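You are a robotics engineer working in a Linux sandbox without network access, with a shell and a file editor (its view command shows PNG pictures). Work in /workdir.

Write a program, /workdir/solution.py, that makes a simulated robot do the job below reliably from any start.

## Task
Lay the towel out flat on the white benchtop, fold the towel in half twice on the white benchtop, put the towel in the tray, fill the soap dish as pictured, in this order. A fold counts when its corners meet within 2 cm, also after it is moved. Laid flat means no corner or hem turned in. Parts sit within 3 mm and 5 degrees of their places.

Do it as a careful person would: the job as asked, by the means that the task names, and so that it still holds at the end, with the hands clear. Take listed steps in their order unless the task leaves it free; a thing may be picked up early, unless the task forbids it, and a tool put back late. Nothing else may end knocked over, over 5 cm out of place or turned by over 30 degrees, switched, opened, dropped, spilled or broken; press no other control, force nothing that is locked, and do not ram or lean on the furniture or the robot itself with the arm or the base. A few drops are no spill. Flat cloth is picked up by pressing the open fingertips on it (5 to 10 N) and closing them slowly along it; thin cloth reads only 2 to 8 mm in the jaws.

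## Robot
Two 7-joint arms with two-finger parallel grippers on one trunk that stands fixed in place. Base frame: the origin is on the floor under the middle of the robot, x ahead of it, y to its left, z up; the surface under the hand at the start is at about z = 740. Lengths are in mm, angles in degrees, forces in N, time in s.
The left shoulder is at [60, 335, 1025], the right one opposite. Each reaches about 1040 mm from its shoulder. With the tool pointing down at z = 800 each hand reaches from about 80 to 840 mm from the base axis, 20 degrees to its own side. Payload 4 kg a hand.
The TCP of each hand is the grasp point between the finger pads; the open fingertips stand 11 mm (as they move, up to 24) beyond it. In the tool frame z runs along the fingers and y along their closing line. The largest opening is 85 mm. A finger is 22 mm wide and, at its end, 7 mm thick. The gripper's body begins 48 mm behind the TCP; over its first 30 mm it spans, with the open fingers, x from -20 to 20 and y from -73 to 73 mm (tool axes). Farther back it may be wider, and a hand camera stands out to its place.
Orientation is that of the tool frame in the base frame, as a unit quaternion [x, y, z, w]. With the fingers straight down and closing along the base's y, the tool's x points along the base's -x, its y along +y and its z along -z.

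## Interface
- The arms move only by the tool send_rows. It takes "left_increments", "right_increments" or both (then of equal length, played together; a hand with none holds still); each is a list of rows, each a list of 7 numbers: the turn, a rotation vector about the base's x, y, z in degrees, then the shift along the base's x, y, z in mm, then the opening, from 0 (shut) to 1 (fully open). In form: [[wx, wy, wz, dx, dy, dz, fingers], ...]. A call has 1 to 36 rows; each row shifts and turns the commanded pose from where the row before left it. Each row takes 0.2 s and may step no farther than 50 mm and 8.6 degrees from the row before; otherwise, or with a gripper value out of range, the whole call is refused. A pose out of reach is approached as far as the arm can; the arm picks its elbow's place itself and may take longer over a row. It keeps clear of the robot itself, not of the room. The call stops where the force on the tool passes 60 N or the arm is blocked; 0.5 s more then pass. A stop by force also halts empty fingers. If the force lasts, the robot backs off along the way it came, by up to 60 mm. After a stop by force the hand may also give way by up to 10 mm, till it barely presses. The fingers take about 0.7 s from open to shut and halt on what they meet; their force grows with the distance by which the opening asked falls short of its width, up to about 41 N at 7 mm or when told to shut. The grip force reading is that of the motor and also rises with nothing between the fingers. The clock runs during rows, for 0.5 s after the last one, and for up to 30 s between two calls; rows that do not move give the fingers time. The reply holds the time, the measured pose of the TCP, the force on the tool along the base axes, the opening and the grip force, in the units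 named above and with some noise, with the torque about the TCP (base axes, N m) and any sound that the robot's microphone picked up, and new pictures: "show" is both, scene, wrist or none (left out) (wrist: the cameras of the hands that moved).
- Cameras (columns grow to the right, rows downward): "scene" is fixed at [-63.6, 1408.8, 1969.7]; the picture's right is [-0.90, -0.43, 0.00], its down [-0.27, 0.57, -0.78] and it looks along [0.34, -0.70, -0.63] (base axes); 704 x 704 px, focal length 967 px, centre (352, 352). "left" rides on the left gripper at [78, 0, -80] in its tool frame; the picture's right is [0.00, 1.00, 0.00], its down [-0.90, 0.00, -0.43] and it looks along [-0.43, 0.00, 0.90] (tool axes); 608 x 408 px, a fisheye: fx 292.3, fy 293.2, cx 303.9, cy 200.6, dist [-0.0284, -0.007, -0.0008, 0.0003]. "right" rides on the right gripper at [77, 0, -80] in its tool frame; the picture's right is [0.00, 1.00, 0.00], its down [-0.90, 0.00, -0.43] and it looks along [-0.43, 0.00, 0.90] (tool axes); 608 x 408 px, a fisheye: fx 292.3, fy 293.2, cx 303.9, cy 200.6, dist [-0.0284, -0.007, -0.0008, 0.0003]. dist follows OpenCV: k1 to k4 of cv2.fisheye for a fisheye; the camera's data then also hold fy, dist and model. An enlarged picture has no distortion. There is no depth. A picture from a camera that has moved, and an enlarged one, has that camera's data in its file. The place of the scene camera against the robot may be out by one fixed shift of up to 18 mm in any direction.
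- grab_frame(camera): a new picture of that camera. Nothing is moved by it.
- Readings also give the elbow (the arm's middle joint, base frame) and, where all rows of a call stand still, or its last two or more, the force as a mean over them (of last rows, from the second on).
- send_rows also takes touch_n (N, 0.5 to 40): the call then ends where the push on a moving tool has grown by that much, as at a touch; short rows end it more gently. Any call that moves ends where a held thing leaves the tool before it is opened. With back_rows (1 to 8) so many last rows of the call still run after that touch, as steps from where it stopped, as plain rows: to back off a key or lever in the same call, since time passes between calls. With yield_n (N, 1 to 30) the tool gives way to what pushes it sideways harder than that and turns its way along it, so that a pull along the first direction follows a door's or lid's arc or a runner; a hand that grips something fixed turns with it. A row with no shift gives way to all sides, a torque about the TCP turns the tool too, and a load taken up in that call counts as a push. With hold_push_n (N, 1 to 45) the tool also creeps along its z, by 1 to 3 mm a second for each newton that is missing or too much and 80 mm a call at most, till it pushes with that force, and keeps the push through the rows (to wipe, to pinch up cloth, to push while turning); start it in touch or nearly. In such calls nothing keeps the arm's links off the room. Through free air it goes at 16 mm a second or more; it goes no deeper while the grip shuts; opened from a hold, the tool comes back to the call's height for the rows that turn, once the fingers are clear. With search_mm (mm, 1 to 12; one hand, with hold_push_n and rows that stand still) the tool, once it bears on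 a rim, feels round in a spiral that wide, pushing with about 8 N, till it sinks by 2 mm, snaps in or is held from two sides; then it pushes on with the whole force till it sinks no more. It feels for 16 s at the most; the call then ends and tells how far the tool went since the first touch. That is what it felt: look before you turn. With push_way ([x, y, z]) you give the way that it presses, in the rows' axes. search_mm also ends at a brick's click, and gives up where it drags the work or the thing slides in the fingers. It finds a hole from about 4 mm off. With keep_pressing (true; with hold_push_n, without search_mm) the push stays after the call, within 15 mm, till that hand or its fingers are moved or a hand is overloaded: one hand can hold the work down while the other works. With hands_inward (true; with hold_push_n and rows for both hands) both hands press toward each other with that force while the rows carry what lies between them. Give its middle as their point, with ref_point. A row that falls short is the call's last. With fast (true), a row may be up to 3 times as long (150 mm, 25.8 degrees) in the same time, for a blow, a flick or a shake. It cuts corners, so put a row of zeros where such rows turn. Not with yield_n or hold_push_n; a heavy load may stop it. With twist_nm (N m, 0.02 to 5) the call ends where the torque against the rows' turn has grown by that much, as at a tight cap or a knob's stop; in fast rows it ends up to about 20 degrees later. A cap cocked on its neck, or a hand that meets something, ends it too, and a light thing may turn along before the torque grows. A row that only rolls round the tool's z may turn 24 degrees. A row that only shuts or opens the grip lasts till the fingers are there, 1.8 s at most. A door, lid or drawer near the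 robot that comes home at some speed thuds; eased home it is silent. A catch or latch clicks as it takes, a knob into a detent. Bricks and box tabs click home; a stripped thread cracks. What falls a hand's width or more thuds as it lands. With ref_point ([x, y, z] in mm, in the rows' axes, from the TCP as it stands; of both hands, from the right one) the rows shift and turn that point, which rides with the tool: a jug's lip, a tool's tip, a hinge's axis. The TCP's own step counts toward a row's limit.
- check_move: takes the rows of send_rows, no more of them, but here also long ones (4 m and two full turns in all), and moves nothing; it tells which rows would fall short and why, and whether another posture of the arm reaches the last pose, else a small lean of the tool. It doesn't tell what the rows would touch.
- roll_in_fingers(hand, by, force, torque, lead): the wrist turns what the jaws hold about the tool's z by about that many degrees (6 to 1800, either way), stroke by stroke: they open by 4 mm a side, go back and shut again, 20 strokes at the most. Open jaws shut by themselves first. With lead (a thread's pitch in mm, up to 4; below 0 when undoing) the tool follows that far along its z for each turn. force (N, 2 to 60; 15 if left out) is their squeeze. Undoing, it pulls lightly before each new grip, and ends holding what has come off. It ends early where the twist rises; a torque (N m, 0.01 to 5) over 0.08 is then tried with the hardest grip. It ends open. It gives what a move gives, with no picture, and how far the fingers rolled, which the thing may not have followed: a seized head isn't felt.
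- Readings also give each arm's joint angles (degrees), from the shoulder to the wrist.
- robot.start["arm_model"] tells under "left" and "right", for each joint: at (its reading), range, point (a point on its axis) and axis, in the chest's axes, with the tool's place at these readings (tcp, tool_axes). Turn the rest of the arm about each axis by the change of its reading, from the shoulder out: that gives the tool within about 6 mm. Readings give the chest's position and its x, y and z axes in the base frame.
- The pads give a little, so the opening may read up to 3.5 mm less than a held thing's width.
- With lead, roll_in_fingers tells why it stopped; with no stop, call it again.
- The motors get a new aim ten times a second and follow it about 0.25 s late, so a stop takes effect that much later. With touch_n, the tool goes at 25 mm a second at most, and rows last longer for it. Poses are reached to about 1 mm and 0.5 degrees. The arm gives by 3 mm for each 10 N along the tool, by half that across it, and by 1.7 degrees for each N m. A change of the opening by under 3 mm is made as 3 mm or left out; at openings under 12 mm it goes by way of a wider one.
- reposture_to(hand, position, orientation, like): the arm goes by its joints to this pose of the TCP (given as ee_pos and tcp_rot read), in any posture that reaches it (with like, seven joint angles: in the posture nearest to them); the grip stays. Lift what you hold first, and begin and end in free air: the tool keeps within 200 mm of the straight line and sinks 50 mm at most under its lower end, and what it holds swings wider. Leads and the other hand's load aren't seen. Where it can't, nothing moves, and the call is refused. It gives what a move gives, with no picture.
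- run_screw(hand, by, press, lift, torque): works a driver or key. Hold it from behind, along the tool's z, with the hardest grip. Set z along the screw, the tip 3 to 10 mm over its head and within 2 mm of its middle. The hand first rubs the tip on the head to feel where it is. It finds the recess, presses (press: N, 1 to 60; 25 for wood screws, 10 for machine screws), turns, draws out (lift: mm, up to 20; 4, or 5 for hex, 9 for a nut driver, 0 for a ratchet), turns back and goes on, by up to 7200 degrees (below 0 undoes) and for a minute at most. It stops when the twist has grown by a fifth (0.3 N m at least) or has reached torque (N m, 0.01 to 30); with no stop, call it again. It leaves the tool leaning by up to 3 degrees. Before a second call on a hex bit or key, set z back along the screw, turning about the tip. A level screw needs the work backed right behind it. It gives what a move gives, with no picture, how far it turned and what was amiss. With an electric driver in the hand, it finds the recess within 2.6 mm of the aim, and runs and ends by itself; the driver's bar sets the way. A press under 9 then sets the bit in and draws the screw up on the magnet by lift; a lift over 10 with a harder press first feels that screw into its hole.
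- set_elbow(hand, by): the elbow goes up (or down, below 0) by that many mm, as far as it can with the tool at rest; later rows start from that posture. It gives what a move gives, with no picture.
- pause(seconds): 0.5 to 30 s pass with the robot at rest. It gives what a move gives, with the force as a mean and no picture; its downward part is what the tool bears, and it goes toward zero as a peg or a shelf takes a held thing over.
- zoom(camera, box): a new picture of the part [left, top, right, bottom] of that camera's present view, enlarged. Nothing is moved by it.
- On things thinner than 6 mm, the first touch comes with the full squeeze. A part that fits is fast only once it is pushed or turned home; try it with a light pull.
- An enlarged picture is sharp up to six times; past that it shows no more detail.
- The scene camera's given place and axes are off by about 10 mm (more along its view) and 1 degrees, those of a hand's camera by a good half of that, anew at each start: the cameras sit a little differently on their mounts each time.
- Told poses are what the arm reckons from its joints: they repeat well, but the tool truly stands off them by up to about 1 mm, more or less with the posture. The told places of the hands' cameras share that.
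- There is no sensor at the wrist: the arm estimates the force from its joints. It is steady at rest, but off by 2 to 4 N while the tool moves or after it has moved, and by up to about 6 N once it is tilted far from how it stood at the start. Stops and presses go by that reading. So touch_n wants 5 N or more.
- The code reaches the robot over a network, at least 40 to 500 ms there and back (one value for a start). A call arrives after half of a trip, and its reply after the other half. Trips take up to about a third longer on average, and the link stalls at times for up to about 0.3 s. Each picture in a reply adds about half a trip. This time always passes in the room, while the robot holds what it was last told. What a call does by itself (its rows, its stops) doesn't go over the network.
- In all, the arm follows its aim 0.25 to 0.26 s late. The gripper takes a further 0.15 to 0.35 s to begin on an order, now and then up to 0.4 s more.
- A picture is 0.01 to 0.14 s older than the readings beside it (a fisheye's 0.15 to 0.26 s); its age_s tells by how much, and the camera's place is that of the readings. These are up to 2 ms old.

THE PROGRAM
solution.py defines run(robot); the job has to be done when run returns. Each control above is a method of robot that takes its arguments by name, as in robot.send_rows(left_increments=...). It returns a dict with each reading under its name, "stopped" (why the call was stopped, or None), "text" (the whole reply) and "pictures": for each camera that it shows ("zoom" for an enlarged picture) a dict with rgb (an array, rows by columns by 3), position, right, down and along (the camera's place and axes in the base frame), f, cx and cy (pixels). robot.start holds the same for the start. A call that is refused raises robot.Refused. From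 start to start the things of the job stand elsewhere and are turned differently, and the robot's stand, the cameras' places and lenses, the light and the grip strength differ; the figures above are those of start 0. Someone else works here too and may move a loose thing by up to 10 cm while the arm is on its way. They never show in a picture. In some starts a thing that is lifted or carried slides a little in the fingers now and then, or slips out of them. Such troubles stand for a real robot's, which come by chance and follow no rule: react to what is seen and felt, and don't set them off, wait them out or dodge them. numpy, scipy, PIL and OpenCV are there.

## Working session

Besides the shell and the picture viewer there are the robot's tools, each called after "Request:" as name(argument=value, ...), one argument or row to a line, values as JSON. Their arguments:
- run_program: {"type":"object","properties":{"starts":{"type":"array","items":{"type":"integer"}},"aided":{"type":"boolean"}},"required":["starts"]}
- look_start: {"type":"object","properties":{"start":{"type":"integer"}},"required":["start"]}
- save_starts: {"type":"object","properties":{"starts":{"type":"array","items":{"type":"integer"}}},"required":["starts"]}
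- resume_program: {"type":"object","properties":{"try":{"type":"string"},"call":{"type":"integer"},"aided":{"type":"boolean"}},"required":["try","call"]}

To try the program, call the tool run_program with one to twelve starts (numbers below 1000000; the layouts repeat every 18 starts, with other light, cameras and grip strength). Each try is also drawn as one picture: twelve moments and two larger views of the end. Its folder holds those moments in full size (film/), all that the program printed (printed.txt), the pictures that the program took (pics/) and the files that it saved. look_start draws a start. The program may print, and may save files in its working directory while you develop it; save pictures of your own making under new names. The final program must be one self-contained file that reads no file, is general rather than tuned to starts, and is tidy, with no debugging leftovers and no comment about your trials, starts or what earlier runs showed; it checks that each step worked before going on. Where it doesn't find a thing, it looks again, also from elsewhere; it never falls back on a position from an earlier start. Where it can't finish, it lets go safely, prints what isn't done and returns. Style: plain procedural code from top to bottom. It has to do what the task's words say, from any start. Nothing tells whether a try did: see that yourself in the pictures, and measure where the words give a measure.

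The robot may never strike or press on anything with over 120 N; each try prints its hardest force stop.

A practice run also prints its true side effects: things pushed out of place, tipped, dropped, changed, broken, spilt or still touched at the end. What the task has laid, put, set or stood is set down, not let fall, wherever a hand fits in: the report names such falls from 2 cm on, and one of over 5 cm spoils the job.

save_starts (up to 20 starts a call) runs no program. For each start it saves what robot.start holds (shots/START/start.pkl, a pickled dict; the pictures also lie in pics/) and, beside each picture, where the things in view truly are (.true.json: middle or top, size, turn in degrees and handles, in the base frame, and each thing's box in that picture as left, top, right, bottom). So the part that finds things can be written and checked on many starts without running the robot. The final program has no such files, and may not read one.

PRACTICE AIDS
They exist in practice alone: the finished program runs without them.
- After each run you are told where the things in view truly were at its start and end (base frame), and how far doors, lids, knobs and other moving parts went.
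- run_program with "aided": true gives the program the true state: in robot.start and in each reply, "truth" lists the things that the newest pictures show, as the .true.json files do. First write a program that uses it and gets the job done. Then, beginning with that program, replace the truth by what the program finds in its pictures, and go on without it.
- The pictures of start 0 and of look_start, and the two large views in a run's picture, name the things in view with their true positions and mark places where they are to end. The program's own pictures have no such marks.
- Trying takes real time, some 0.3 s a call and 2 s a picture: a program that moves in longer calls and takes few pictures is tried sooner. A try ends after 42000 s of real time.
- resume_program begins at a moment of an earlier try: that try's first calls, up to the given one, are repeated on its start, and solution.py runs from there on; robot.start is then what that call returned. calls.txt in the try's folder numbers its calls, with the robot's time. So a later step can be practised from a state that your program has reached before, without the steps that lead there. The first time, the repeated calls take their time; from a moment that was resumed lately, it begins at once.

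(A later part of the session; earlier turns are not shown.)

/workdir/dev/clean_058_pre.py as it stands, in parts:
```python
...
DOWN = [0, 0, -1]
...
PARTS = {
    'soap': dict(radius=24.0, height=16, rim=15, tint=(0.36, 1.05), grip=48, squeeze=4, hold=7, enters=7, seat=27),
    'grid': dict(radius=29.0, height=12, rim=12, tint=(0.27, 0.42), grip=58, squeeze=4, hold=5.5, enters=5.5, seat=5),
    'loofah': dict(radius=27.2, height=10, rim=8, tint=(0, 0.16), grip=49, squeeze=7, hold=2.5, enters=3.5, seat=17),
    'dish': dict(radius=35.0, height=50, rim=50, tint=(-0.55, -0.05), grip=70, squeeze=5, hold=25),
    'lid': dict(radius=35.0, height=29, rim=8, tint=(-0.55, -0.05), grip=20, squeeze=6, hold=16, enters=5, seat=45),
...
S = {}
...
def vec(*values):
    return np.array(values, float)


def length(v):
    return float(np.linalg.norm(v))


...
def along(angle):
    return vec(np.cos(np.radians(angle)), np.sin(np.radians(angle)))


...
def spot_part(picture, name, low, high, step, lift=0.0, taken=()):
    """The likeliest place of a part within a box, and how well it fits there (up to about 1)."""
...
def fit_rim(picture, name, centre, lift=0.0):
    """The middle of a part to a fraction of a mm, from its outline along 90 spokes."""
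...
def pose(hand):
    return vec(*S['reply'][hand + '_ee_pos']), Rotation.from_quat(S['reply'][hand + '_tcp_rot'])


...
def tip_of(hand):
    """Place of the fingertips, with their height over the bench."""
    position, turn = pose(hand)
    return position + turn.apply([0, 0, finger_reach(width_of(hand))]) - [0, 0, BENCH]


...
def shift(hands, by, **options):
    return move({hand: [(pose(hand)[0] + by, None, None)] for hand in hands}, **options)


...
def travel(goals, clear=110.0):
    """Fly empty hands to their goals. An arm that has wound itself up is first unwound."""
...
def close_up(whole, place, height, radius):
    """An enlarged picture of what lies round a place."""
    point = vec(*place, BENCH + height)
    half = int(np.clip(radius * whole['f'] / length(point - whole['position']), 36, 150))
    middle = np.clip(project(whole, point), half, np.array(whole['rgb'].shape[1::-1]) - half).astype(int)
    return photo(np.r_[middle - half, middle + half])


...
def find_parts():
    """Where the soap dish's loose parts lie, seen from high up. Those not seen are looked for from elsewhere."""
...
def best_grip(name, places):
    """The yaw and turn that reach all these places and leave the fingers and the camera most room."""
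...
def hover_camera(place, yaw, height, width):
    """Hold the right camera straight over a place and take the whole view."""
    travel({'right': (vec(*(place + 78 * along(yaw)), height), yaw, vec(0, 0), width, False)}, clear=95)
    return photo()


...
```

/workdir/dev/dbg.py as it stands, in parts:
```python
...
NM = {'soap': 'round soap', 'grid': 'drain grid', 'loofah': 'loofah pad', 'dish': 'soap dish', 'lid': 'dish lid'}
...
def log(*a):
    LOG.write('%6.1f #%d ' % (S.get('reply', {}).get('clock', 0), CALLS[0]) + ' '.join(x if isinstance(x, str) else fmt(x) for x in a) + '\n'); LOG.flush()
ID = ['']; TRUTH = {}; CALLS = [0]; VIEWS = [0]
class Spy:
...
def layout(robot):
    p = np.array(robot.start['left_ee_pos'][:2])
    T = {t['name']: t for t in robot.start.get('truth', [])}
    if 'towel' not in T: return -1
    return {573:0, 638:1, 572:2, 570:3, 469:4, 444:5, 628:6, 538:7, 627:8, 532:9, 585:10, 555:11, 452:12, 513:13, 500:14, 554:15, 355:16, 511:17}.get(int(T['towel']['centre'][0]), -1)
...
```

```bash
cd /workdir; cat dev/dbg.py; cat dev/end056.py; ls dev; ls runs/056_start55; cat shots/0/pics/*scene*.true.json 2>/dev/null | head -60
```

```text
# ======== dev harness
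import pickle, traceback, functools
LOG = open('log.txt', 'w'); JL = open('joints.txt', 'w')
NM = {'soap': 'round soap', 'grid': 'drain grid', 'loofah': 'loofah pad', 'dish': 'soap dish', 'lid': 'dish lid'}
def fmt(v):
    if isinstance(v, dict): return '{' + ' '.join('%s:%s' % (k, fmt(x)) for k, x in v.items() if k not in ('rgb', 'outline', 'corners', 'legs', 'flaws', 'edges', 'low', 'light')) + '}' if 'rgb' not in v else 'pic'
    if isinstance(v, np.ndarray) and v.size > 12: return 'arr'
    if isinstance(v, (list, tuple, np.ndarray)): return '(' + ','.join(fmt(x) for x in v) + ')'
    if isinstance(v, (float, np.floating)): return '%.2f' % v if abs(v) < 3 else '%.1f' % v if abs(v) < 100 else '%.0f' % v
    if isinstance(v, Rotation): return 'R'
    return str(v)
def log(*a):
    LOG.write('%6.1f #%d ' % (S.get('reply', {}).get('clock', 0), CALLS[0]) + ' '.join(x if isinstance(x, str) else fmt(x) for x in a) + '\n'); LOG.flush()
ID = ['']; TRUTH = {}; CALLS = [0]; VIEWS = [0]
class Spy:
    def __init__(self, robot): self.r = robot; self.start = robot.start; self.Refused = robot.Refused; self.see(robot.start)
    def see(self, r):
        for t in r.get('truth', []) or []: TRUTH[t['name']] = t
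    def __getattr__(self, n):
        f = getattr(self.r, n)
        def g(**k):
            r = f(**k); self.see(r)
            if n != 'grab_frame': CALLS[0] += 1
            if 'left_joint angles' in r: JL.write('%d %s %s %s\n' % (CALLS[0], n, fmt(r['left_joint angles']), fmt(r['right_joint angles']))); JL.flush()
            if r.get('stopped') and 'touch_n' not in k: log('STOP', r['stopped'])
            return r
        return g
def hands():
    r = S['reply']
    return ' '.join('%s%s w%.1f F%s' % (h[0].upper(), fmt(tip_of(h)), width_of(h), fmt([int(x) for x in r[h + '_ft_force']])) for h in HANDS)
def spy(name, show_args=True, show_hands=False):
    f = globals()[name]
    def g(*a, **k):
        if show_args == 2: log('>', name, a)
        try: r = f(*a, **k)
        except Exception as e:
            if not getattr(e, 'seen', 0): log('!!', name, repr(e), hands(), S['reply']['left_joint angles'], S['reply']['right_joint angles']); e.seen = 1
            raise
        if show_args != 2: log(name, a if show_args else '', '->', r, hands() if show_hands else '')
        return r
    globals()[name] = g
LASTVIEW = [0]; _sl = slopes
def slopes(view, blur):
    if blur == 1.2: LASTVIEW[0] = view
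    return _sl(view, blur)
def towel_hook():
    f = globals()['see_towel']
    def g(*a, **k):
        t = f(*a, **k); view, low = LASTVIEW[0], t['low']; T = TRUTH.get('towel', {})
        G = np.nan_to_num(view); im = np.exp(np.stack([G[..., 2] - G[..., 1], G[..., 2], G[..., 2] + G[..., 0]], -1)) - 10
        im = im.clip(0, 255).astype(np.uint8)[::-1, ::-1].copy(); H, W = im.shape[:2]
        px = lambda p: (int(W - 1 - (p[1] - low[1])), int(H - 1 - (p[0] - low[0])))
        for i, c in enumerate(T.get('own_corners', [])): cv2.circle(im, px(c), 4, (255, 0, 0), 1); cv2.putText(im, 'c%d' % i + (' z%d' % (c[2] - 740) if c[2] > 745 else ''), (px(c)[0] + 6, px(c)[1] + 22), 0, .55, (255, 0, 0), 2)
        for c in t['corners']: cv2.putText(im, '%.2f' % c['sure'], (px(c['point'])[0] + 6, px(c['point'])[1] - 6), 0, .6, (0, 110, 0), 2)
        cv2.putText(im, '%s v%d t%d %s ' % (ID[0], VIEWS[0], S['reply']['clock'], fmt(t['size'])), (150, 25), 0, .8, (0, 0, 255), 2)
        cv2.imwrite('v%02d.jpg' % VIEWS[0], im[30:, 130:-100] if 0 else im[:, 130:-100])
        pickle.dump(dict(view=view.astype(np.float16), low=low, truth=T, left=tip_of('left'), holds=holds_cloth('left'), edge=S['edge'], tray=S['tray']), open('v%02d.pkl' % VIEWS[0], 'wb'))
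        log('VIEW', VIEWS[0], 'size', t['size'], 'gap', cv2.contourArea(t['outline']) / np.prod(t['size']), 'true', T.get('own_corners'), T.get('lies_open'), 'hem', hem_depth(t), [(c['point'], c['sure']) for c in t['corners'] if c['sure'] > .1]); VIEWS[0] += 1
        return t
    globals()['see_towel'] = g
towel_hook()
for n in ['pinch', 'lay_by_two', 'is_flat']: spy(n, True, True)
for n in ['measure', 'fit_mount']: spy(n, n == 'measure')
for n in ['move_part', 'insert_part', 'spread', 'untangle', 'draw_out', 'put_towel_down', 'release', 'unwind']: spy(n, 2)
for n in ['pick_part', 'find_in_hand', 'put_part_down']: spy(n, True, True)
spy('carry', False, True)
def layout(robot):
    p = np.array(robot.start['left_ee_pos'][:2])
    T = {t['name']: t for t in robot.start.get('truth', [])}
    if 'towel' not in T: return -1
    return {573:0, 638:1, 572:2, 570:3, 469:4, 444:5, 628:6, 538:7, 627:8, 532:9, 585:10, 555:11, 452:12, 513:13, 500:14, 554:15, 355:16, 511:17}.get(int(T['towel']['centre'][0]), -1)
SNAP = [0]
def snap(tag, half=85):
    sc = S.get('scene') or S.setdefault('scene', S['robot'].grab_frame(camera='scene')['pictures']['scene']); hs = [h for h in HANDS if S['asked'][h] < 60] or ['left']
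    p = np.mean([tip_of(h) for h in hs], 0); p[2] = BENCH + p[2] / 2 + 20
    r = np.array([sc['right'], sc['down'], sc['along']]) @ (p - sc['position']); c = np.clip(352 + sc['f'] * r[:2] / r[2], half, 704 - half)
    im = S['robot'].zoom(camera='scene', box=[int(c[0] - half), int(c[1] - half), int(c[0] + half), int(c[1] + half)])['pictures']['zoom']['rgb']
    im = cv2.resize(im[..., ::-1], (500, 500), interpolation=cv2.INTER_AREA); cv2.putText(im, '%s %d %s' % (ID[0], SNAP[0], tag), (5, 25), 0, .9, (0, 0, 255), 2)
    cv2.imwrite('s%02d.jpg' % SNAP[0], im); T = TRUTH.get('towel', {}); log('SNAP', SNAP[0], tag, T.get('own_corners'), T.get('lies_open'), hands(), S['reply']['left_joint angles'], S['reply']['right_joint angles']); SNAP[0] += 1
def snap_after(name):
    f = globals()[name]
    def g(*a, **k):
        r = f(*a, **k)
        if S.get('snap'): snap(name)
        return r
    globals()[name] = g

import numpy as np
D={48:([[718,273],[725,273],[722,273],[721,278]],(565,-353),(564,-353),[(564,-354),(565,-354),(564,-353),(564,-353)]),
49:([[652,277],[658,276],[657,268],[659,271]],(438,-444),(441,-415),[(441,-415),(441,-416),(440,-416),(442,-416)]),
50:([[651,356],[655,345],[666,350],[660,357]],(521,-298),(524,-298),[(524,-298),(524,-297),(523,-297),(525,-298)]),
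51:([[593,539],[588,542],[591,535],[595,539]],(429,-36),(432,-36),[(433,-36),(433,-35),(433,-35),(433,-35)]),
52:([[505,461],[511,460],[500,459],[500,465]],(412,-161),(412,-162),[(412,-162),(412,-161),(410,-161),(413,-161)]),
53:([[667,286],[673,285],[661,287],[661,285]],(552,-419),(559,-405),[(560,-405),(560,-405),(560,-406),(560,-406)]),
54:([[742,461],[737,464],[752,461],[745,466]],(700,-226),(700,-226),[(700,-225),(700,-225),(700,-225),(701,-226)]),
55:([[752,287],[748,289],[742,284],[745,287]],(564,-445),(552,-418),[(552,-417),(552,-416),(551,-415),(553,-418)]),
56:([[598,380],[598,381],[596,370],[595,383]],(557,-476),(557,-476),[(557,-476),(558,-476),(558,-476),(558,-477)]),
57:([[752,315],[756,324],[756,317],[754,320]],(560,-292),(563,-291),[(563,-290),(564,-291),(563,-293),(564,-290)]),
58:([[676,365],[669,370],[682,367],[678,367]],(462,-431),(465,-432),[(465,-432),(465,-432),(464,-432),(465,-433)])}
Z={48:[754,760,766,749],49:[773,749,755,760],50:[749,772,758,755],51:[767,749,754,760],52:[755,760,768,749],53:[760,754,749,776],54:[773,749,754,759],55:[759,754,749,776],56:[755,761,768,749],57:[774,749,756,761],58:[749,769,760,755]}
for s,(C,d0,d1,P) in D.items():
    C=np.array(C,float); C3=np.c_[C,Z[s]]
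    print(s,'xy spread %.1f'%max(np.linalg.norm(a-b) for a in C for b in C),'3d %.1f'%max(np.linalg.norm(a-b) for a in C3 for b in C3),'dish moved %.0f'%np.linalg.norm(np.subtract(d0,d1)),'parts off',np.linalg.norm(np.array(P)-d1,axis=1).round(1))
base.py
build.sh
chk.py
chk2.py
clean_052.py
clean_056.py
clean_058_pre.py
corn.py
crop.py
d_towel_013.py
d_towel_026.py
dbg.py
e1.py
e2.py
e3.py
e4.py
e5.py
ed.py
end056.py
end056b.py
ends.py
ex.py
exm.py
exp3.py
f1.py
f1v.py
flat.sh
folds.py
geo.py
inhand.py
last.sh
lay.py
lifts.py
links.py
mock.py
mock2.py
mock4.py
mont.py
pics.py
reach2.py
replay.py
sheet.py
soapoff.py
spr.py
src_027
src_035
src_037
src_043
src_046
src_048
src_050
src_056
st.py
st11.py
stage.py
state.py
story.py
t1.py
t2.py
t3.py
topc.py
traym.py
traym2.py
traym3.py
traymove.py
v1.py
v2.py
v3.py
v4.py
v5.py
v6.py
v7.py
v8.py
x1.py
x2.py
x3.py
x3b.py
x4.py
x4b.py
x5.py
x5b.py
x6.py
x6b.py
x7.py
x7b.py
x8.py
x8b.py
x9.py
x9b.py
y1.py
y2.py
y3.py
y4.py
calls.txt
film
film.png
pics
printed.txt
solution.py
{"time_s": 0.0, "things": [{"name": "towel", "centre": [573.0, 41.0, 762.0], "corners": [[672.0, 36.0, 743.0], [598.0, 165.0, 743.0], [469.0, 40.0, 745.0], [546.0, -77.0, 756.0]], "top_z": 807.0, "own_corners": [[672.0, 36.0, 743.0], [551.0, -56.0, 743.0], [566.0, -57.0, 761.0], [598.0, 165.0, 743.0]], "lies_open": 0.28, "box": [297, 306, 404, 378]}, {"name": "white benchtop", "top": [750.0, 60.0, 740.0], "size": [1040.0, 740.0], "yaw": -90.0}, {"name": "wash tray", "top": [683.0, 357.0, 746.0], "size": [213.0, 263.0], "yaw": -68.0}, {"name": "soap dish", "centre": [700.0, -226.0, 765.0], "size": [70.0, 70.0, 50.0], "yaw": -168.0, "tilt": 0, "foot_top_z": [740.0, 790.0], "box": [338, 233, 369, 268]}, {"name": "drain grid", "centre": [556.0, -166.0, 746.0], "size":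 [58.0, 58.0, 12.0], "yaw": -150.0, "tilt": 0, "foot_top_z": [740.0, 752.0], "box": [388, 279, 415, 299]}, {"name": "loofah pad", "centre": [593.0, -311.0, 745.0], "size": [55.0, 55.0, 10.0], "yaw": -32.0, "tilt": 0, "foot_top_z": [740.0, 750.0], "box": [400, 243, 424, 260]}, {"name": "round soap", "centre": [602.0, -409.0, 748.0], "size": [48.0, 48.0, 16.0], "yaw": -165.0, "tilt": 0, "foot_top_z": [740.0, 756.0], "box": [419, 221, 435, 237]}, {"name": "dish lid", "centre": [429.0, -406.0, 754.0], "size": [70.0, 70.0, 29.0], "yaw": 177.0, "tilt": 0, "foot_top_z": [740.0, 769.0], "box": [479, 239, 510, 258]}, {"name": "turmeric carton", "centre": [500.0, -615.0, 749.0], "size": [54.0, 36.0, 18.0], "yaw": -82.0, "tilt": 0, "foot_top_z": [740.0, 758.0], "box": [486, 189, 505, 208]}]}
```

```bash
cd /workdir; sed -n 60,358p src/a_vision.py; cat dev/soapoff.py; cat dev/build.sh; cat dev/ed.py
```

```text
def length(v):
    return float(np.linalg.norm(v))


def unit(v):
    return np.asarray(v, float) / max(length(v), 1e-9)


def heading(v):
    return float(np.degrees(np.arctan2(v[1], v[0])))


def along(angle):
    return vec(np.cos(np.radians(angle)), np.sin(np.radians(angle)))


def across(v):
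    return vec(-v[1], v[0])


def wrap(angle, period=360):
    return (angle + period / 2) % period - period / 2


def depth_in(outline, point):
    """How far a point lies inside an outline; below zero outside it."""
    return cv2.pointPolygonTest(outline, tuple(map(float, point)), True)


# ---------------------------------------------------------------- pictures

def project(picture, points, mount=None):
    """Pixels of base-frame points; mount is the camera's shift and turn in the tool frame."""
    mount = S['mount'][picture['hand']] if mount is None else mount
    tool = picture['tool']
    axes = np.array([picture['right'], picture['down'], picture['along']], float)
    axes = Rotation.from_rotvec(tool.apply(mount[3:]), degrees=True).apply(axes)
    rays = (np.asarray(points, float) - picture['position'] - tool.apply(mount[:3])) @ axes.T
    x, y, z = np.moveaxis(rays, -1, 0)
    if 'dist' in picture:
        radius = np.hypot(x, y) + 1e-9
        theta = np.arctan2(radius, z)
        scale = theta * (1 + sum(k * theta ** (2 * i + 2) for i, k in enumerate(picture['dist']))) / radius
    else:
        scale = 1 / np.maximum(z, 1e-3)
    return np.stack([picture['cx'] + picture['f'] * scale * x,
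                     picture['cy'] + picture.get('fy', picture['f']) * scale * y], -1)


def sample(picture, points):
    """Redness, yellowness (both against the bench) and brightness at a grid of points; nan if unseen."""
    pixels = project(picture, points).astype(np.float32)
    rgb = cv2.remap(picture['rgb'].astype(np.float32), pixels[..., 0], pixels[..., 1], cv2.INTER_LINEAR,
                    borderValue=(np.nan,) * 3)
    red, green, blue = np.moveaxis(np.log(rgb + 10), -1, 0)
    white = S['white'][picture['hand']]
    return np.stack([red - green - white[0], green - blue - white[1], green], -1).astype(np.float32)


def plan_view(picture, low, high, height, step):
    """The picture seen from above on a level plane: rows run along x, columns along y."""
    x, y = np.meshgrid(np.arange(low[0], high[0], step), np.arange(low[1], high[1], step), indexing='ij')
    return sample(picture, np.stack([x, y, np.full_like(x, BENCH + height, float)], -1))


def learn_white(picture, low, high):
    """Take the colour of the bench, which fills most of this box, as white for the picture's camera."""
    S['white'][picture['hand']] += np.nanmedian(plan_view(picture, low, high, 0, 4.0)[..., :2], axis=(0, 1))


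def slopes(view, blur):
    smooth = cv2.GaussianBlur(view, (0, 0), blur) * np.float32([1.5, 1.5, 1])
    return [np.nan_to_num(np.gradient(smooth, axis=k)) for k in (0, 1)]


def biggest_outline(mask, low, step):
    """Outline of the mask's biggest patch as base-frame points, or None."""
    mask = cv2.morphologyEx(mask.astype(np.uint8), cv2.MORPH_OPEN, np.ones((3, 3), np.uint8))
    outlines = cv2.findContours(mask, cv2.RETR_EXTERNAL, cv2.CHAIN_APPROX_NONE)[0]
    if not outlines:
        return None
    return (max(outlines, key=cv2.contourArea)[:, 0, ::-1] * step + np.asarray(low)).astype(np.float32)


def cloth_mask(view):
    return (view[..., 0] > 0.21) & (view[..., 1] < 0.36 * view[..., 0] + 0.02) & (view[..., 1] > -0.08)


def wood_mask(view):
    return (view[..., 0] > 0.12) & (view[..., 1] > 0.36 * view[..., 0] + 0.02)


def ring_fit(view, radius, step):
    """For each place, the share of a circle round it that runs along an edge."""
    gx, gy = slopes(view, 1.0)
    power = (gx ** 2 + gy ** 2).sum(-1)
    power = 0.6 * power + 0.4 * cv2.dilate(power, np.ones((7, 7), np.uint8)) + 0.008 ** 2
    reach = int(radius / step) + 4
    x, y = np.mgrid[-reach:reach + 1, -reach:reach + 1]
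    ring = np.exp(-0.5 * (np.hypot(x, y) - radius / step) ** 2)
    ring /= ring.sum()
    angle = 2 * np.arctan2(y, x)
    return (cv2.filter2D((gx ** 2 - gy ** 2).sum(-1) / power, -1, ring * np.cos(angle))
            + cv2.filter2D(2 * (gx * gy).sum(-1) / power, -1, ring * np.sin(angle)))


def disc_mean(image, radius, hole):
    reach = int(radius)
    x, y = np.mgrid[-reach:reach + 1, -reach:reach + 1]
    disc = ((hole <= np.hypot(x, y)) & (np.hypot(x, y) <= radius)).astype(np.float32)
    return cv2.filter2D(np.nan_to_num(image), -1, disc / disc.sum())


def spot_part(picture, name, low, high, step, lift=0.0, taken=()):
    """The likeliest place of a part within a box, and how well it fits there (up to about 1)."""
    part = PARTS[name]
    low, high = np.asarray(low) - 45, np.asarray(high) + 45
    view = plan_view(picture, low, high, part['rim'] + lift, step)
    fit = ring_fit(view, part['radius'], step)
    if name == 'dish':
        fit = 0.55 * (fit + ring_fit(view, part['radius'] - 4.5, step))
    if name == 'lid':
        fit = 0.75 * fit + 0.35 * ring_fit(plan_view(picture, low, high, 28 + lift, step), 10, step)
    tint = disc_mean(view[..., :2], (part['radius'] - 1) / step, 30 / step if name == 'dish' else 0)
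    own = vec(*part['tint'])
    share = tint @ own / (own @ own)
    off = np.abs(tint @ across(unit(own)))
    weakest = 0.15 if name in ('dish', 'lid') else 0.45
    fit = fit * np.clip(share / weakest, 0, 1) * np.clip(3.2 - share, 0, 1)
    fit = fit * np.clip(2 - off / (0.05 + 0.22 * length(own)), 0, 1)
    for place in taken:
        cv2.circle(fit, tuple(int(i) for i in ((place - low) / step)[::-1]), int(40 / step), 0, -1)
    margin = int(45 / step)
    fit = fit[margin:-margin, margin:-margin]
    best = np.unravel_index(fit.argmax(), fit.shape)
    return low + (np.array(best) + margin) * step, float(fit[best])


def fit_rim(picture, name, centre, lift=0.0):
    """The middle of a part to a fraction of a mm, from its outline along 90 spokes."""
    part = PARTS[name]
    spokes = np.array([along(a) for a in range(0, 360, 4)])
    soft = name == 'loofah'
    terms = np.c_[spokes, np.ones(90), soft * np.array([along(2 * a) for a in range(0, 360, 4)])]
    for width in (4.0, 3.0) if soft else (3.0, 1.5):
        radii = part['radius'] + np.arange(-width, width + 0.01, 0.1)
        wall_seen = spokes @ (picture['position'][:2] - centre) > part['radius']
        heights = BENCH + lift + np.where(wall_seen & (name != 'dish'), 1, part['rim'])
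        points = np.zeros((len(spokes), len(radii), 3))
        points[..., :2] = centre + spokes[:, None] * radii[:, None]
        points[..., 2] = heights[:, None]
        view = cv2.GaussianBlur(sample(picture, points), (0, 0), 2.5, sigmaY=0.7)
        weights = (0, 1, 0) if name == 'soap' else (1.5, 1.5, 1)
        edges = np.nan_to_num(np.linalg.norm(np.gradient(view, axis=1) * weights, axis=-1))
        found = radii[edges.argmax(1)] - part['radius']
        fit = least_squares(lambda p: terms @ p - found, np.zeros(5), loss='cauchy', f_scale=0.25 + 0.25 * soft)
        centre = centre + fit.x[:2]
    return centre, float(np.mean(np.abs(fit.fun) < 0.6 + 0.4 * soft))


def spot_in_fingers(picture, name, foot):
    """Where along the pads a held part sits, going by its two free sides, and how well they show (up to 1)."""
    part, way = PARTS[name], unit(picture['tool'].apply([1, 0, 0])[:2])
    slides, fit = np.arange(-13, 13.1, 0.25), 1
    for side, height in ((1, 1), (-1, part['rim'])):
        arc = np.array([side * part['radius'] * along(heading(way) + angle) for angle in range(-44, 45, 4)])
        points = np.full((len(arc), len(slides), 3), BENCH + foot[2] + height)
        points[..., :2] = foot[:2] + arc[:, None] + slides[:, None] * way
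        view = cv2.GaussianBlur(sample(picture, points), (0, 0), 3.0, sigmaY=0.7)
        edges = np.nan_to_num(np.linalg.norm(np.gradient(view, axis=1) * (1.5, 1.5, 1), axis=-1))
        fit = fit * np.sqrt(np.tanh(edges / 0.02).mean(0))
    return foot[:2] + way * slides[fit.argmax()], float(fit.max())


def first_line(view, start, least):
    """Going down from row start, the first row along which a straight edge crosses most of the view."""
    slope = cv2.blur(slopes(view, 0.8)[0], (31, 1))
    crest = np.linalg.norm(slope - cv2.blur(slope, (1, 15)), axis=-1)
    share = np.clip(crest / 0.012, 0, 1).mean(1)
    hits = [row for row in range(min(start, len(share) - 1), 6, -1) if share[row] > least]
    if not hits:
        return None
    return hits[0] - 6 + int(np.linalg.norm(slope, axis=-1).mean(1)[hits[0] - 6:hits[0] + 1].argmax())


def find_tray(picture, low, high):
    """Middle of the tray and heading of its long side, or None."""
    view = cv2.blur(plan_view(picture, low, high, 24, 2.0), (3, 3))
    wood = cv2.morphologyEx(wood_mask(view).astype(np.uint8), cv2.MORPH_OPEN, np.ones((5, 5), np.uint8))
    outline = biggest_outline(cv2.morphologyEx(wood, cv2.MORPH_CLOSE, np.ones((9, 9), np.uint8)), low, 2.0)
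    if outline is None:
        return None
    centre, size, angle = cv2.minAreaRect(outline)
    if not (205 < min(size) < 255 and 255 < max(size) < 305):
        return None
    return vec(*centre), wrap(angle + (90 if size[1] > size[0] else 0), 180)


def fit_mount(sights, guess):
    """The camera's shift and turn on the hand that make all sights of the soap agree."""
    def misses(p):
        soap = vec(p[6], p[7], BENCH + 8)
        errors = [(project(picture, soap, p[:6]) - pixel) * length(soap - picture['position']) / picture['f'] / 0.3
                  for picture, pixel in sights]
        return np.r_[np.ravel(errors), p[:3] / 5, p[3:6] / 0.5]
    fit = least_squares(misses, np.r_[np.zeros(6), guess])
    return fit.x[:6], 0.3 * float(np.abs(fit.fun[:-6]).max())


def fit_leg(points):
    """A straight line through points that run away from a corner: its middle, way and worst miss."""
    middle = points.mean(0)
    way = np.linalg.svd(points - middle)[2][0]
    way = way * np.sign(way @ (points[-1] - points[0]))
    return middle, way, float(np.abs((points - middle) @ across(way)).max())


def find_corners(outline, creases, low):
    """Tips of the outline. 'sure' tells how much each looks like a bare corner of the towel."""
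    steps = np.r_[0, np.cumsum(np.linalg.norm(np.diff(outline, axis=0), axis=1))]
    line = np.stack([np.interp(np.arange(steps[-1]), steps, outline[:, k]) for k in (0, 1)], -1)
    line = sum(np.roll(line, k, 0) for k in range(-2, 3)) / 5
    back, ahead = np.roll(line, 18, 0) - line, np.roll(line, -18, 0) - line
    angles = np.abs(wrap(np.degrees(np.arctan2(*back.T[::-1]) - np.arctan2(*ahead.T[::-1]))))
    corners = []
    for i in np.argsort(angles):
        if angles[i] > 130 and corners:
            break
        if angles[i] > angles.take(range(i - 20, i + 21), mode='wrap').min():
            continue
        if depth_in(outline, line[i] + (back[i] + ahead[i]) / 2) < 0:
            continue
        legs = [fit_leg(line.take(i + sign * np.arange(7, 42), 0, mode='wrap')) for sign in (1, -1)]
        (p, u, miss_u), (q, v, miss_v) = legs
        angle = np.degrees(np.arccos(np.clip(u @ v, -1, 1)))
        point = p + u * ((q - p) @ across(v)) / (u @ across(v)) if 50 < angle < 130 else line[i]
        wedge = np.array([line[i] + a * u + b * v for a in range(7, 48, 2) for b in range(7, 48, 2) if min(a, b) < 36])
        cells = np.clip((wedge - low).astype(int), 0, np.array(creases.shape) - 1)
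        flaws = vec((angle - 90) / 16, max(miss_u, miss_v) / 3.5, length(point - line[i]) / 8,
                    np.percentile(creases[cells[:, 0], cells[:, 1]], 97) / 0.07)
        corners.append(dict(point=point if length(point - line[i]) < 6 else line[i], legs=(u, v),
                            inward=unit(u + v), sure=float(np.exp(-flaws @ flaws)),
                            square=abs(angle - 90) < 24 and length(point - line[i]) < 7))
    return corners


def edge_share(towel, a, b):
    """How much of the way from a to b runs along a visible edge: a hem that nothing lies over."""
    way = unit(b - a)
    points = a + np.linspace(40, 290, 64)[:, None, None] * way + np.arange(-14, 15)[:, None] * across(way)
    cells = np.clip((points - towel['low']).astype(int), 0, np.array(towel['edges'].shape) - 1)
    return float(np.clip(towel['edges'][cells[..., 0], cells[..., 1]].max(1) / 0.04, 0, 1).mean())


def fit_rectangle(outline):
    """The outline's bounding rectangle: middle, way of its long side and size."""
    box = cv2.boxPoints(cv2.minAreaRect(outline)).astype(float)
    sides = sorted((box[1] - box[0], box[2] - box[1]), key=length)
    return dict(middle=box.mean(0), way=unit(sides[1]), size=vec(length(sides[0]), length(sides[1])))


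def filled(outline, low, shape):
    return cv2.fillPoly(np.zeros(shape, np.uint8), [(outline - low)[:, ::-1].astype(np.int32)], 1)


def sharp_slopes(light, blur):
    """Slopes of the brightness, without its soft shading."""
    return np.stack(np.gradient(cv2.GaussianBlur(light, (0, 0), 1.0) - cv2.GaussianBlur(light, (0, 0), blur)), -1)


def hem_depth(towel):
    """How far inside the towel's outline a hem or a sharp crease still shows."""
    depth = cv2.distanceTransform(filled(towel['outline'], towel['low'], towel['light'].shape), cv2.DIST_L2, 5)
    lines = np.linalg.norm(sharp_slopes(towel['light'], 3.0), axis=-1)
    shown = depth[lines > max(0.033, 4.2 * np.median(lines[depth > 10]))]
    return float(np.sort(np.r_[np.zeros(60), shown])[-60])


def layer_ends(towel, corner, u, v):
    """Where the layers are seen to end at a corner whose sides run out along u and v.

    The outer layers show as tips of the outline, the top one as the innermost pair of edges that brighten inward.
    """
    distances = np.linalg.norm(towel['outline'] - corner, axis=1)
    near = towel['outline'][distances < max(45, distances.min() + 1)]
    tips = [near[(near @ way).argmax()] for way in (2.5 * u + v, u + v, u + 2.5 * v)]
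    inside = filled(towel['outline'], towel['low'], towel['light'].shape)
    rim = 0.07 * np.stack(np.gradient(cv2.GaussianBlur(inside.astype(np.float32), (0, 0), 1.0)), -1)
    edges = np.where(cv2.erode(inside, np.ones((7, 7), np.uint8))[..., None], sharp_slopes(towel['light'], 4.0), rim)
    places = np.array([tips[1] - a * u - b * v for a in range(-8, 36) for b in range(-8, 36)])

    def edge_from_places(way, inward):
        cells = (places[:, None] + np.arange(3, 40, 2)[:, None] * way - towel['low']).astype(np.float32)
        return np.clip(cv2.remap(edges, cells[..., 1], cells[..., 0], cv2.INTER_LINEAR) @ inward, -0.012, 0.019).mean(1)

    fit = np.min([np.max([edge_from_places(slant * b - a, -b) for slant in np.linspace(-0.36, 0.36, 13)], 0)
                  for a, b in ((u, v), (v, u))], 0)
    top = min(places[fit >= min(0.012, fit.max())], key=lambda place: place @ (u + v)) + 2 * (u + v)
    return np.array(tips + [top])
import sys; sys.path.insert(0,'dev')
from replay import *
np.set_printoptions(precision=1)
ims=[]
for d in sorted(glob.glob('runs/05[26]_start*')):
    if open(d+'/printed.txt').read().strip(): continue
    fs=sorted(glob.glob(d+'/pics/*_right.png'),key=num); fs=[f for f in fs if num(f)>0]
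    S=m.S; S.clear(); S.update(mount={h:np.zeros(6) for h in m.HANDS},white={h:np.zeros(2) for h in m.HANDS})
    m.learn_white(pic(fs[0],'right'),(450,-400),(750,400))
    zs=[pic(z,'right') for z in sorted(glob.glob(d+'/pics/*_zoom.png'),key=num)[-22:]]
    seats=[z for z in zs if abs(z['position'][2]-740-130-80-24.4+13)<14 and abs(z['right'][1]+1)<.01]
    out=[]
    for z in seats[-4:]:
        c=z['position'][:2]; dish,fit=m.spot_part(z,'dish',c-25,c+25,.7); dish=m.fit_rim(z,'dish',dish)[0]
        r=[]
        for name in ('soap',):
            p,f=m.spot_part(z,name,dish-8,dish+8,.7,m.PARTS[name]['seat'])
            if f>.42: p,sh=m.fit_rim(z,name,p,m.PARTS[name]['seat']); out.append('%s %.1f f%.2f/%.2f'%(p-dish,m.length(p-dish),f,sh)); im=cv2.resize(rgb(m.plan_view(z,dish-45,dish+45,46,.3)),(300,300)); cv2.putText(im,d[5:]+' %.1f'%m.length(p-dish),(4,16),0,.5,(255,0,0),2); ims.append(im)
    print(d[5:],len(seats),out)
while len(ims)%6: ims.append(np.zeros_like(ims[0]))
cv2.imwrite('view/m.png',np.vstack([np.hstack(ims[i:i+6]) for i in range(0,len(ims),6)]))
cat src/a_vision.py src/b_motion.py src/c_parts.py src/d_towel.py src/e_run.py ${1:+dev/dbg.py dev/$1.py} > solution.py
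python -m pyflakes solution.py 2>/dev/null || python -c "import ast;ast.parse(open('solution.py').read())"
def sub(path, old, new):
    s=open(path).read(); assert s.count(old)==1, (path, old, s.count(old)); open(path,'w').write(s.replace(old,new))
def cut(path, start, end, new):
    s=open(path).read(); i=s.index(start); j=s.index(end,i) if end else len(s); open(path,'w').write(s[:i]+new+s[j:])
A,B,C,D,E=('/workdir/src/'+n for n in ('a_vision.py','b_motion.py','c_parts.py','d_towel.py','e_run.py'))
```

```bash
cd /workdir; ls runs/056_start55/pics | tail -30; tail -40 runs/056_start55/calls.txt | cut -c1-160; ls runs/057_start55 | head -50
```

```text
533_zoom.json
533_zoom.png
538_right.json
538_right.png
539_zoom.json
539_zoom.png
540_right.json
540_right.png
541_zoom.json
541_zoom.png
549_right.json
549_right.png
550_zoom.json
550_zoom.png
553_right.json
553_right.png
554_zoom.json
554_zoom.png
559_right.json
559_right.png
560_zoom.json
560_zoom.png
561_right.json
561_right.png
562_zoom.json
562_zoom.png
570_right.json
570_right.png
571_zoom.json
571_zoom.png
476 1071.3 s grab_frame
477 1071.7 s zoom
478 1073.6 s send_rows
479 1076.4 s send_rows
480 1078.5 s send_rows
481 1082.5 s send_rows
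482 1082.7 s grab_frame
483 1083.1 s zoom
484 1083.5 s grab_frame
485 1083.9 s zoom
486 1085.8 s send_rows
487 1086.8 s send_rows
488 1089.0 s send_rows
489 1090.1 s send_rows
490 1092.5 s send_rows
491 1093.6 s send_rows
492 1095.2 s send_rows
493 1095.4 s grab_frame
494 1095.8 s zoom
495 1098.0 s send_rows
496 1098.2 s grab_frame
497 1098.7 s zoom
498 1100.4 s send_rows
499 1103.0 s send_rows
500 1105.3 s send_rows
501 1108.6 s send_rows
502 1108.9 s grab_frame
503 1109.3 s zoom
504 1109.8 s grab_frame
505 1110.2 s zoom
506 1112.1 s send_rows
507 1113.1 s send_rows
508 1115.1 s send_rows
509 1116.8 s send_rows
510 1119.9 s send_rows
511 1121.0 s send_rows
512 1123.1 s send_rows
513 1123.3 s grab_frame
514 1123.7 s zoom
515 1127.2 s send_rows
calls.txt
film
film.png
joints.txt
log.txt
pics
printed.txt
solution.py
v00.jpg
v00.pkl
v01.jpg
v01.pkl
v02.jpg
v02.pkl
v03.jpg
v03.pkl
v04.jpg
v04.pkl
v05.jpg
v05.pkl
v06.jpg
v06.pkl
v07.jpg
v07.pkl
v08.jpg
v08.pkl
v09.jpg
v09.pkl
v10.jpg
v10.pkl
v11.jpg
v11.pkl
v12.jpg
v12.pkl
v13.jpg
v13.pkl
v14.jpg
v14.pkl
v15.jpg
v15.pkl
v16.jpg
v16.pkl
```

```bash
cd /workdir; cat > dev/y5.py <<'EOF'
def make_room(): pass
def put_towel_away(): pass
def put_dish_back(): find_parts()
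def off_centre(name):
    dish, seat = S['parts']['dish'], PARTS[name]['seat']
    picture = close_up(hover_camera(dish, 180, 130, 85), dish, 50, 70)
    dish, s1 = fit_rim(picture, 'dish', spot_part(picture, 'dish', dish - 14, dish + 14, 0.7)[0])
    place, f = spot_part(picture, name, dish - 8, dish + 8, 0.7, seat); place, s2 = fit_rim(picture, name, place, seat)
    T = TRUTH[NM[name]]; Dd = TRUTH[NM['dish']]
    log('OFF', name, place - dish, 'true', np.subtract(T['centre'], Dd['centre']), 'tilt', T.get('tilt'), 'dish moved', dish - S['parts']['dish'], 'fits', s1, f, s2, 'grid', np.subtract(TRUTH[NM['grid']]['centre'], Dd['centre']))
    S['parts']['dish'] = dish
    return place - dish
def nudge(name, off, by, variant):
    dish = S['parts']['dish']; top = PARTS[name]['seat'] + PARTS[name]['height']
    yaw = best_grip(name, [dish])[0]
    travel({'right': (vec(*(dish + off), 65), yaw, vec(0, 0), 12, True)}, clear=95)
    shift(['right'], vec(0, 0, top + 5 - tip_of('right')[2]), step=10)
    hit = shift(['right'], vec(0, 0, -10), step=1.5, touch_n=5); z = tip_of('right')[2]; F = S['reply']['right_ft_force']; p0 = tip_of('right')
    if variant == 0: shift(['right'], vec(*by, 0), rows=5, rest=1)
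    elif variant == 1: shift(['right'], vec(*by, 0), rows=5, rest=1, hold_push_n=3, push_way=DOWN)
    else: shift(['right'], vec(*by, 0), rows=5, rest=1, hold_push_n=8, push_way=DOWN)
    log('NUDGE', name, 'v', variant, 'by', by, 'hit', hit, z, F, 'went', tip_of('right') - p0, S['reply']['right_ft_force'], 'lean', np.degrees(np.arccos(-pose('right')[1].apply([0, 0, 1])[2])))
    shift(['right'], vec(0, 0, 12), step=4); shift(['right'], vec(0, 0, 60), step=30)
_fit = fit_part
def fit_part(name):
    if name == 'lid': raise RuntimeError('end of the experiment')
    _fit(name)
    if name == 'grid': return
    k = int(ID[0][1:]); rng = np.random.default_rng(k); off = off_centre(name)
    for i in range(4 if name == 'loofah' else 8):
        goal = along(rng.uniform(0, 360)) * (3 if name == 'loofah' else 4.5) * (i % 2 == 0)
        variant = (k + i // 2) % 3
        nudge(name, off, goal - off, variant); new = off_centre(name)
        log('RES', name, variant, 'asked', goal - off, 'got', new - off, 'share %.2f' % ((new - off) @ (goal - off) / max(.01, length(goal - off) ** 2)), 'miss %.1f' % length(new - goal)); off = new
real_run = run
def run(robot):
    ID[0] = 's%d' % layout(robot)
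    try: real_run(Spy(robot))
    except Exception: log(traceback.format_exc()); raise
    raise RuntimeError('end of the experiment')
EOF
sh dev/build.sh y5
```

```text
(no output)
```

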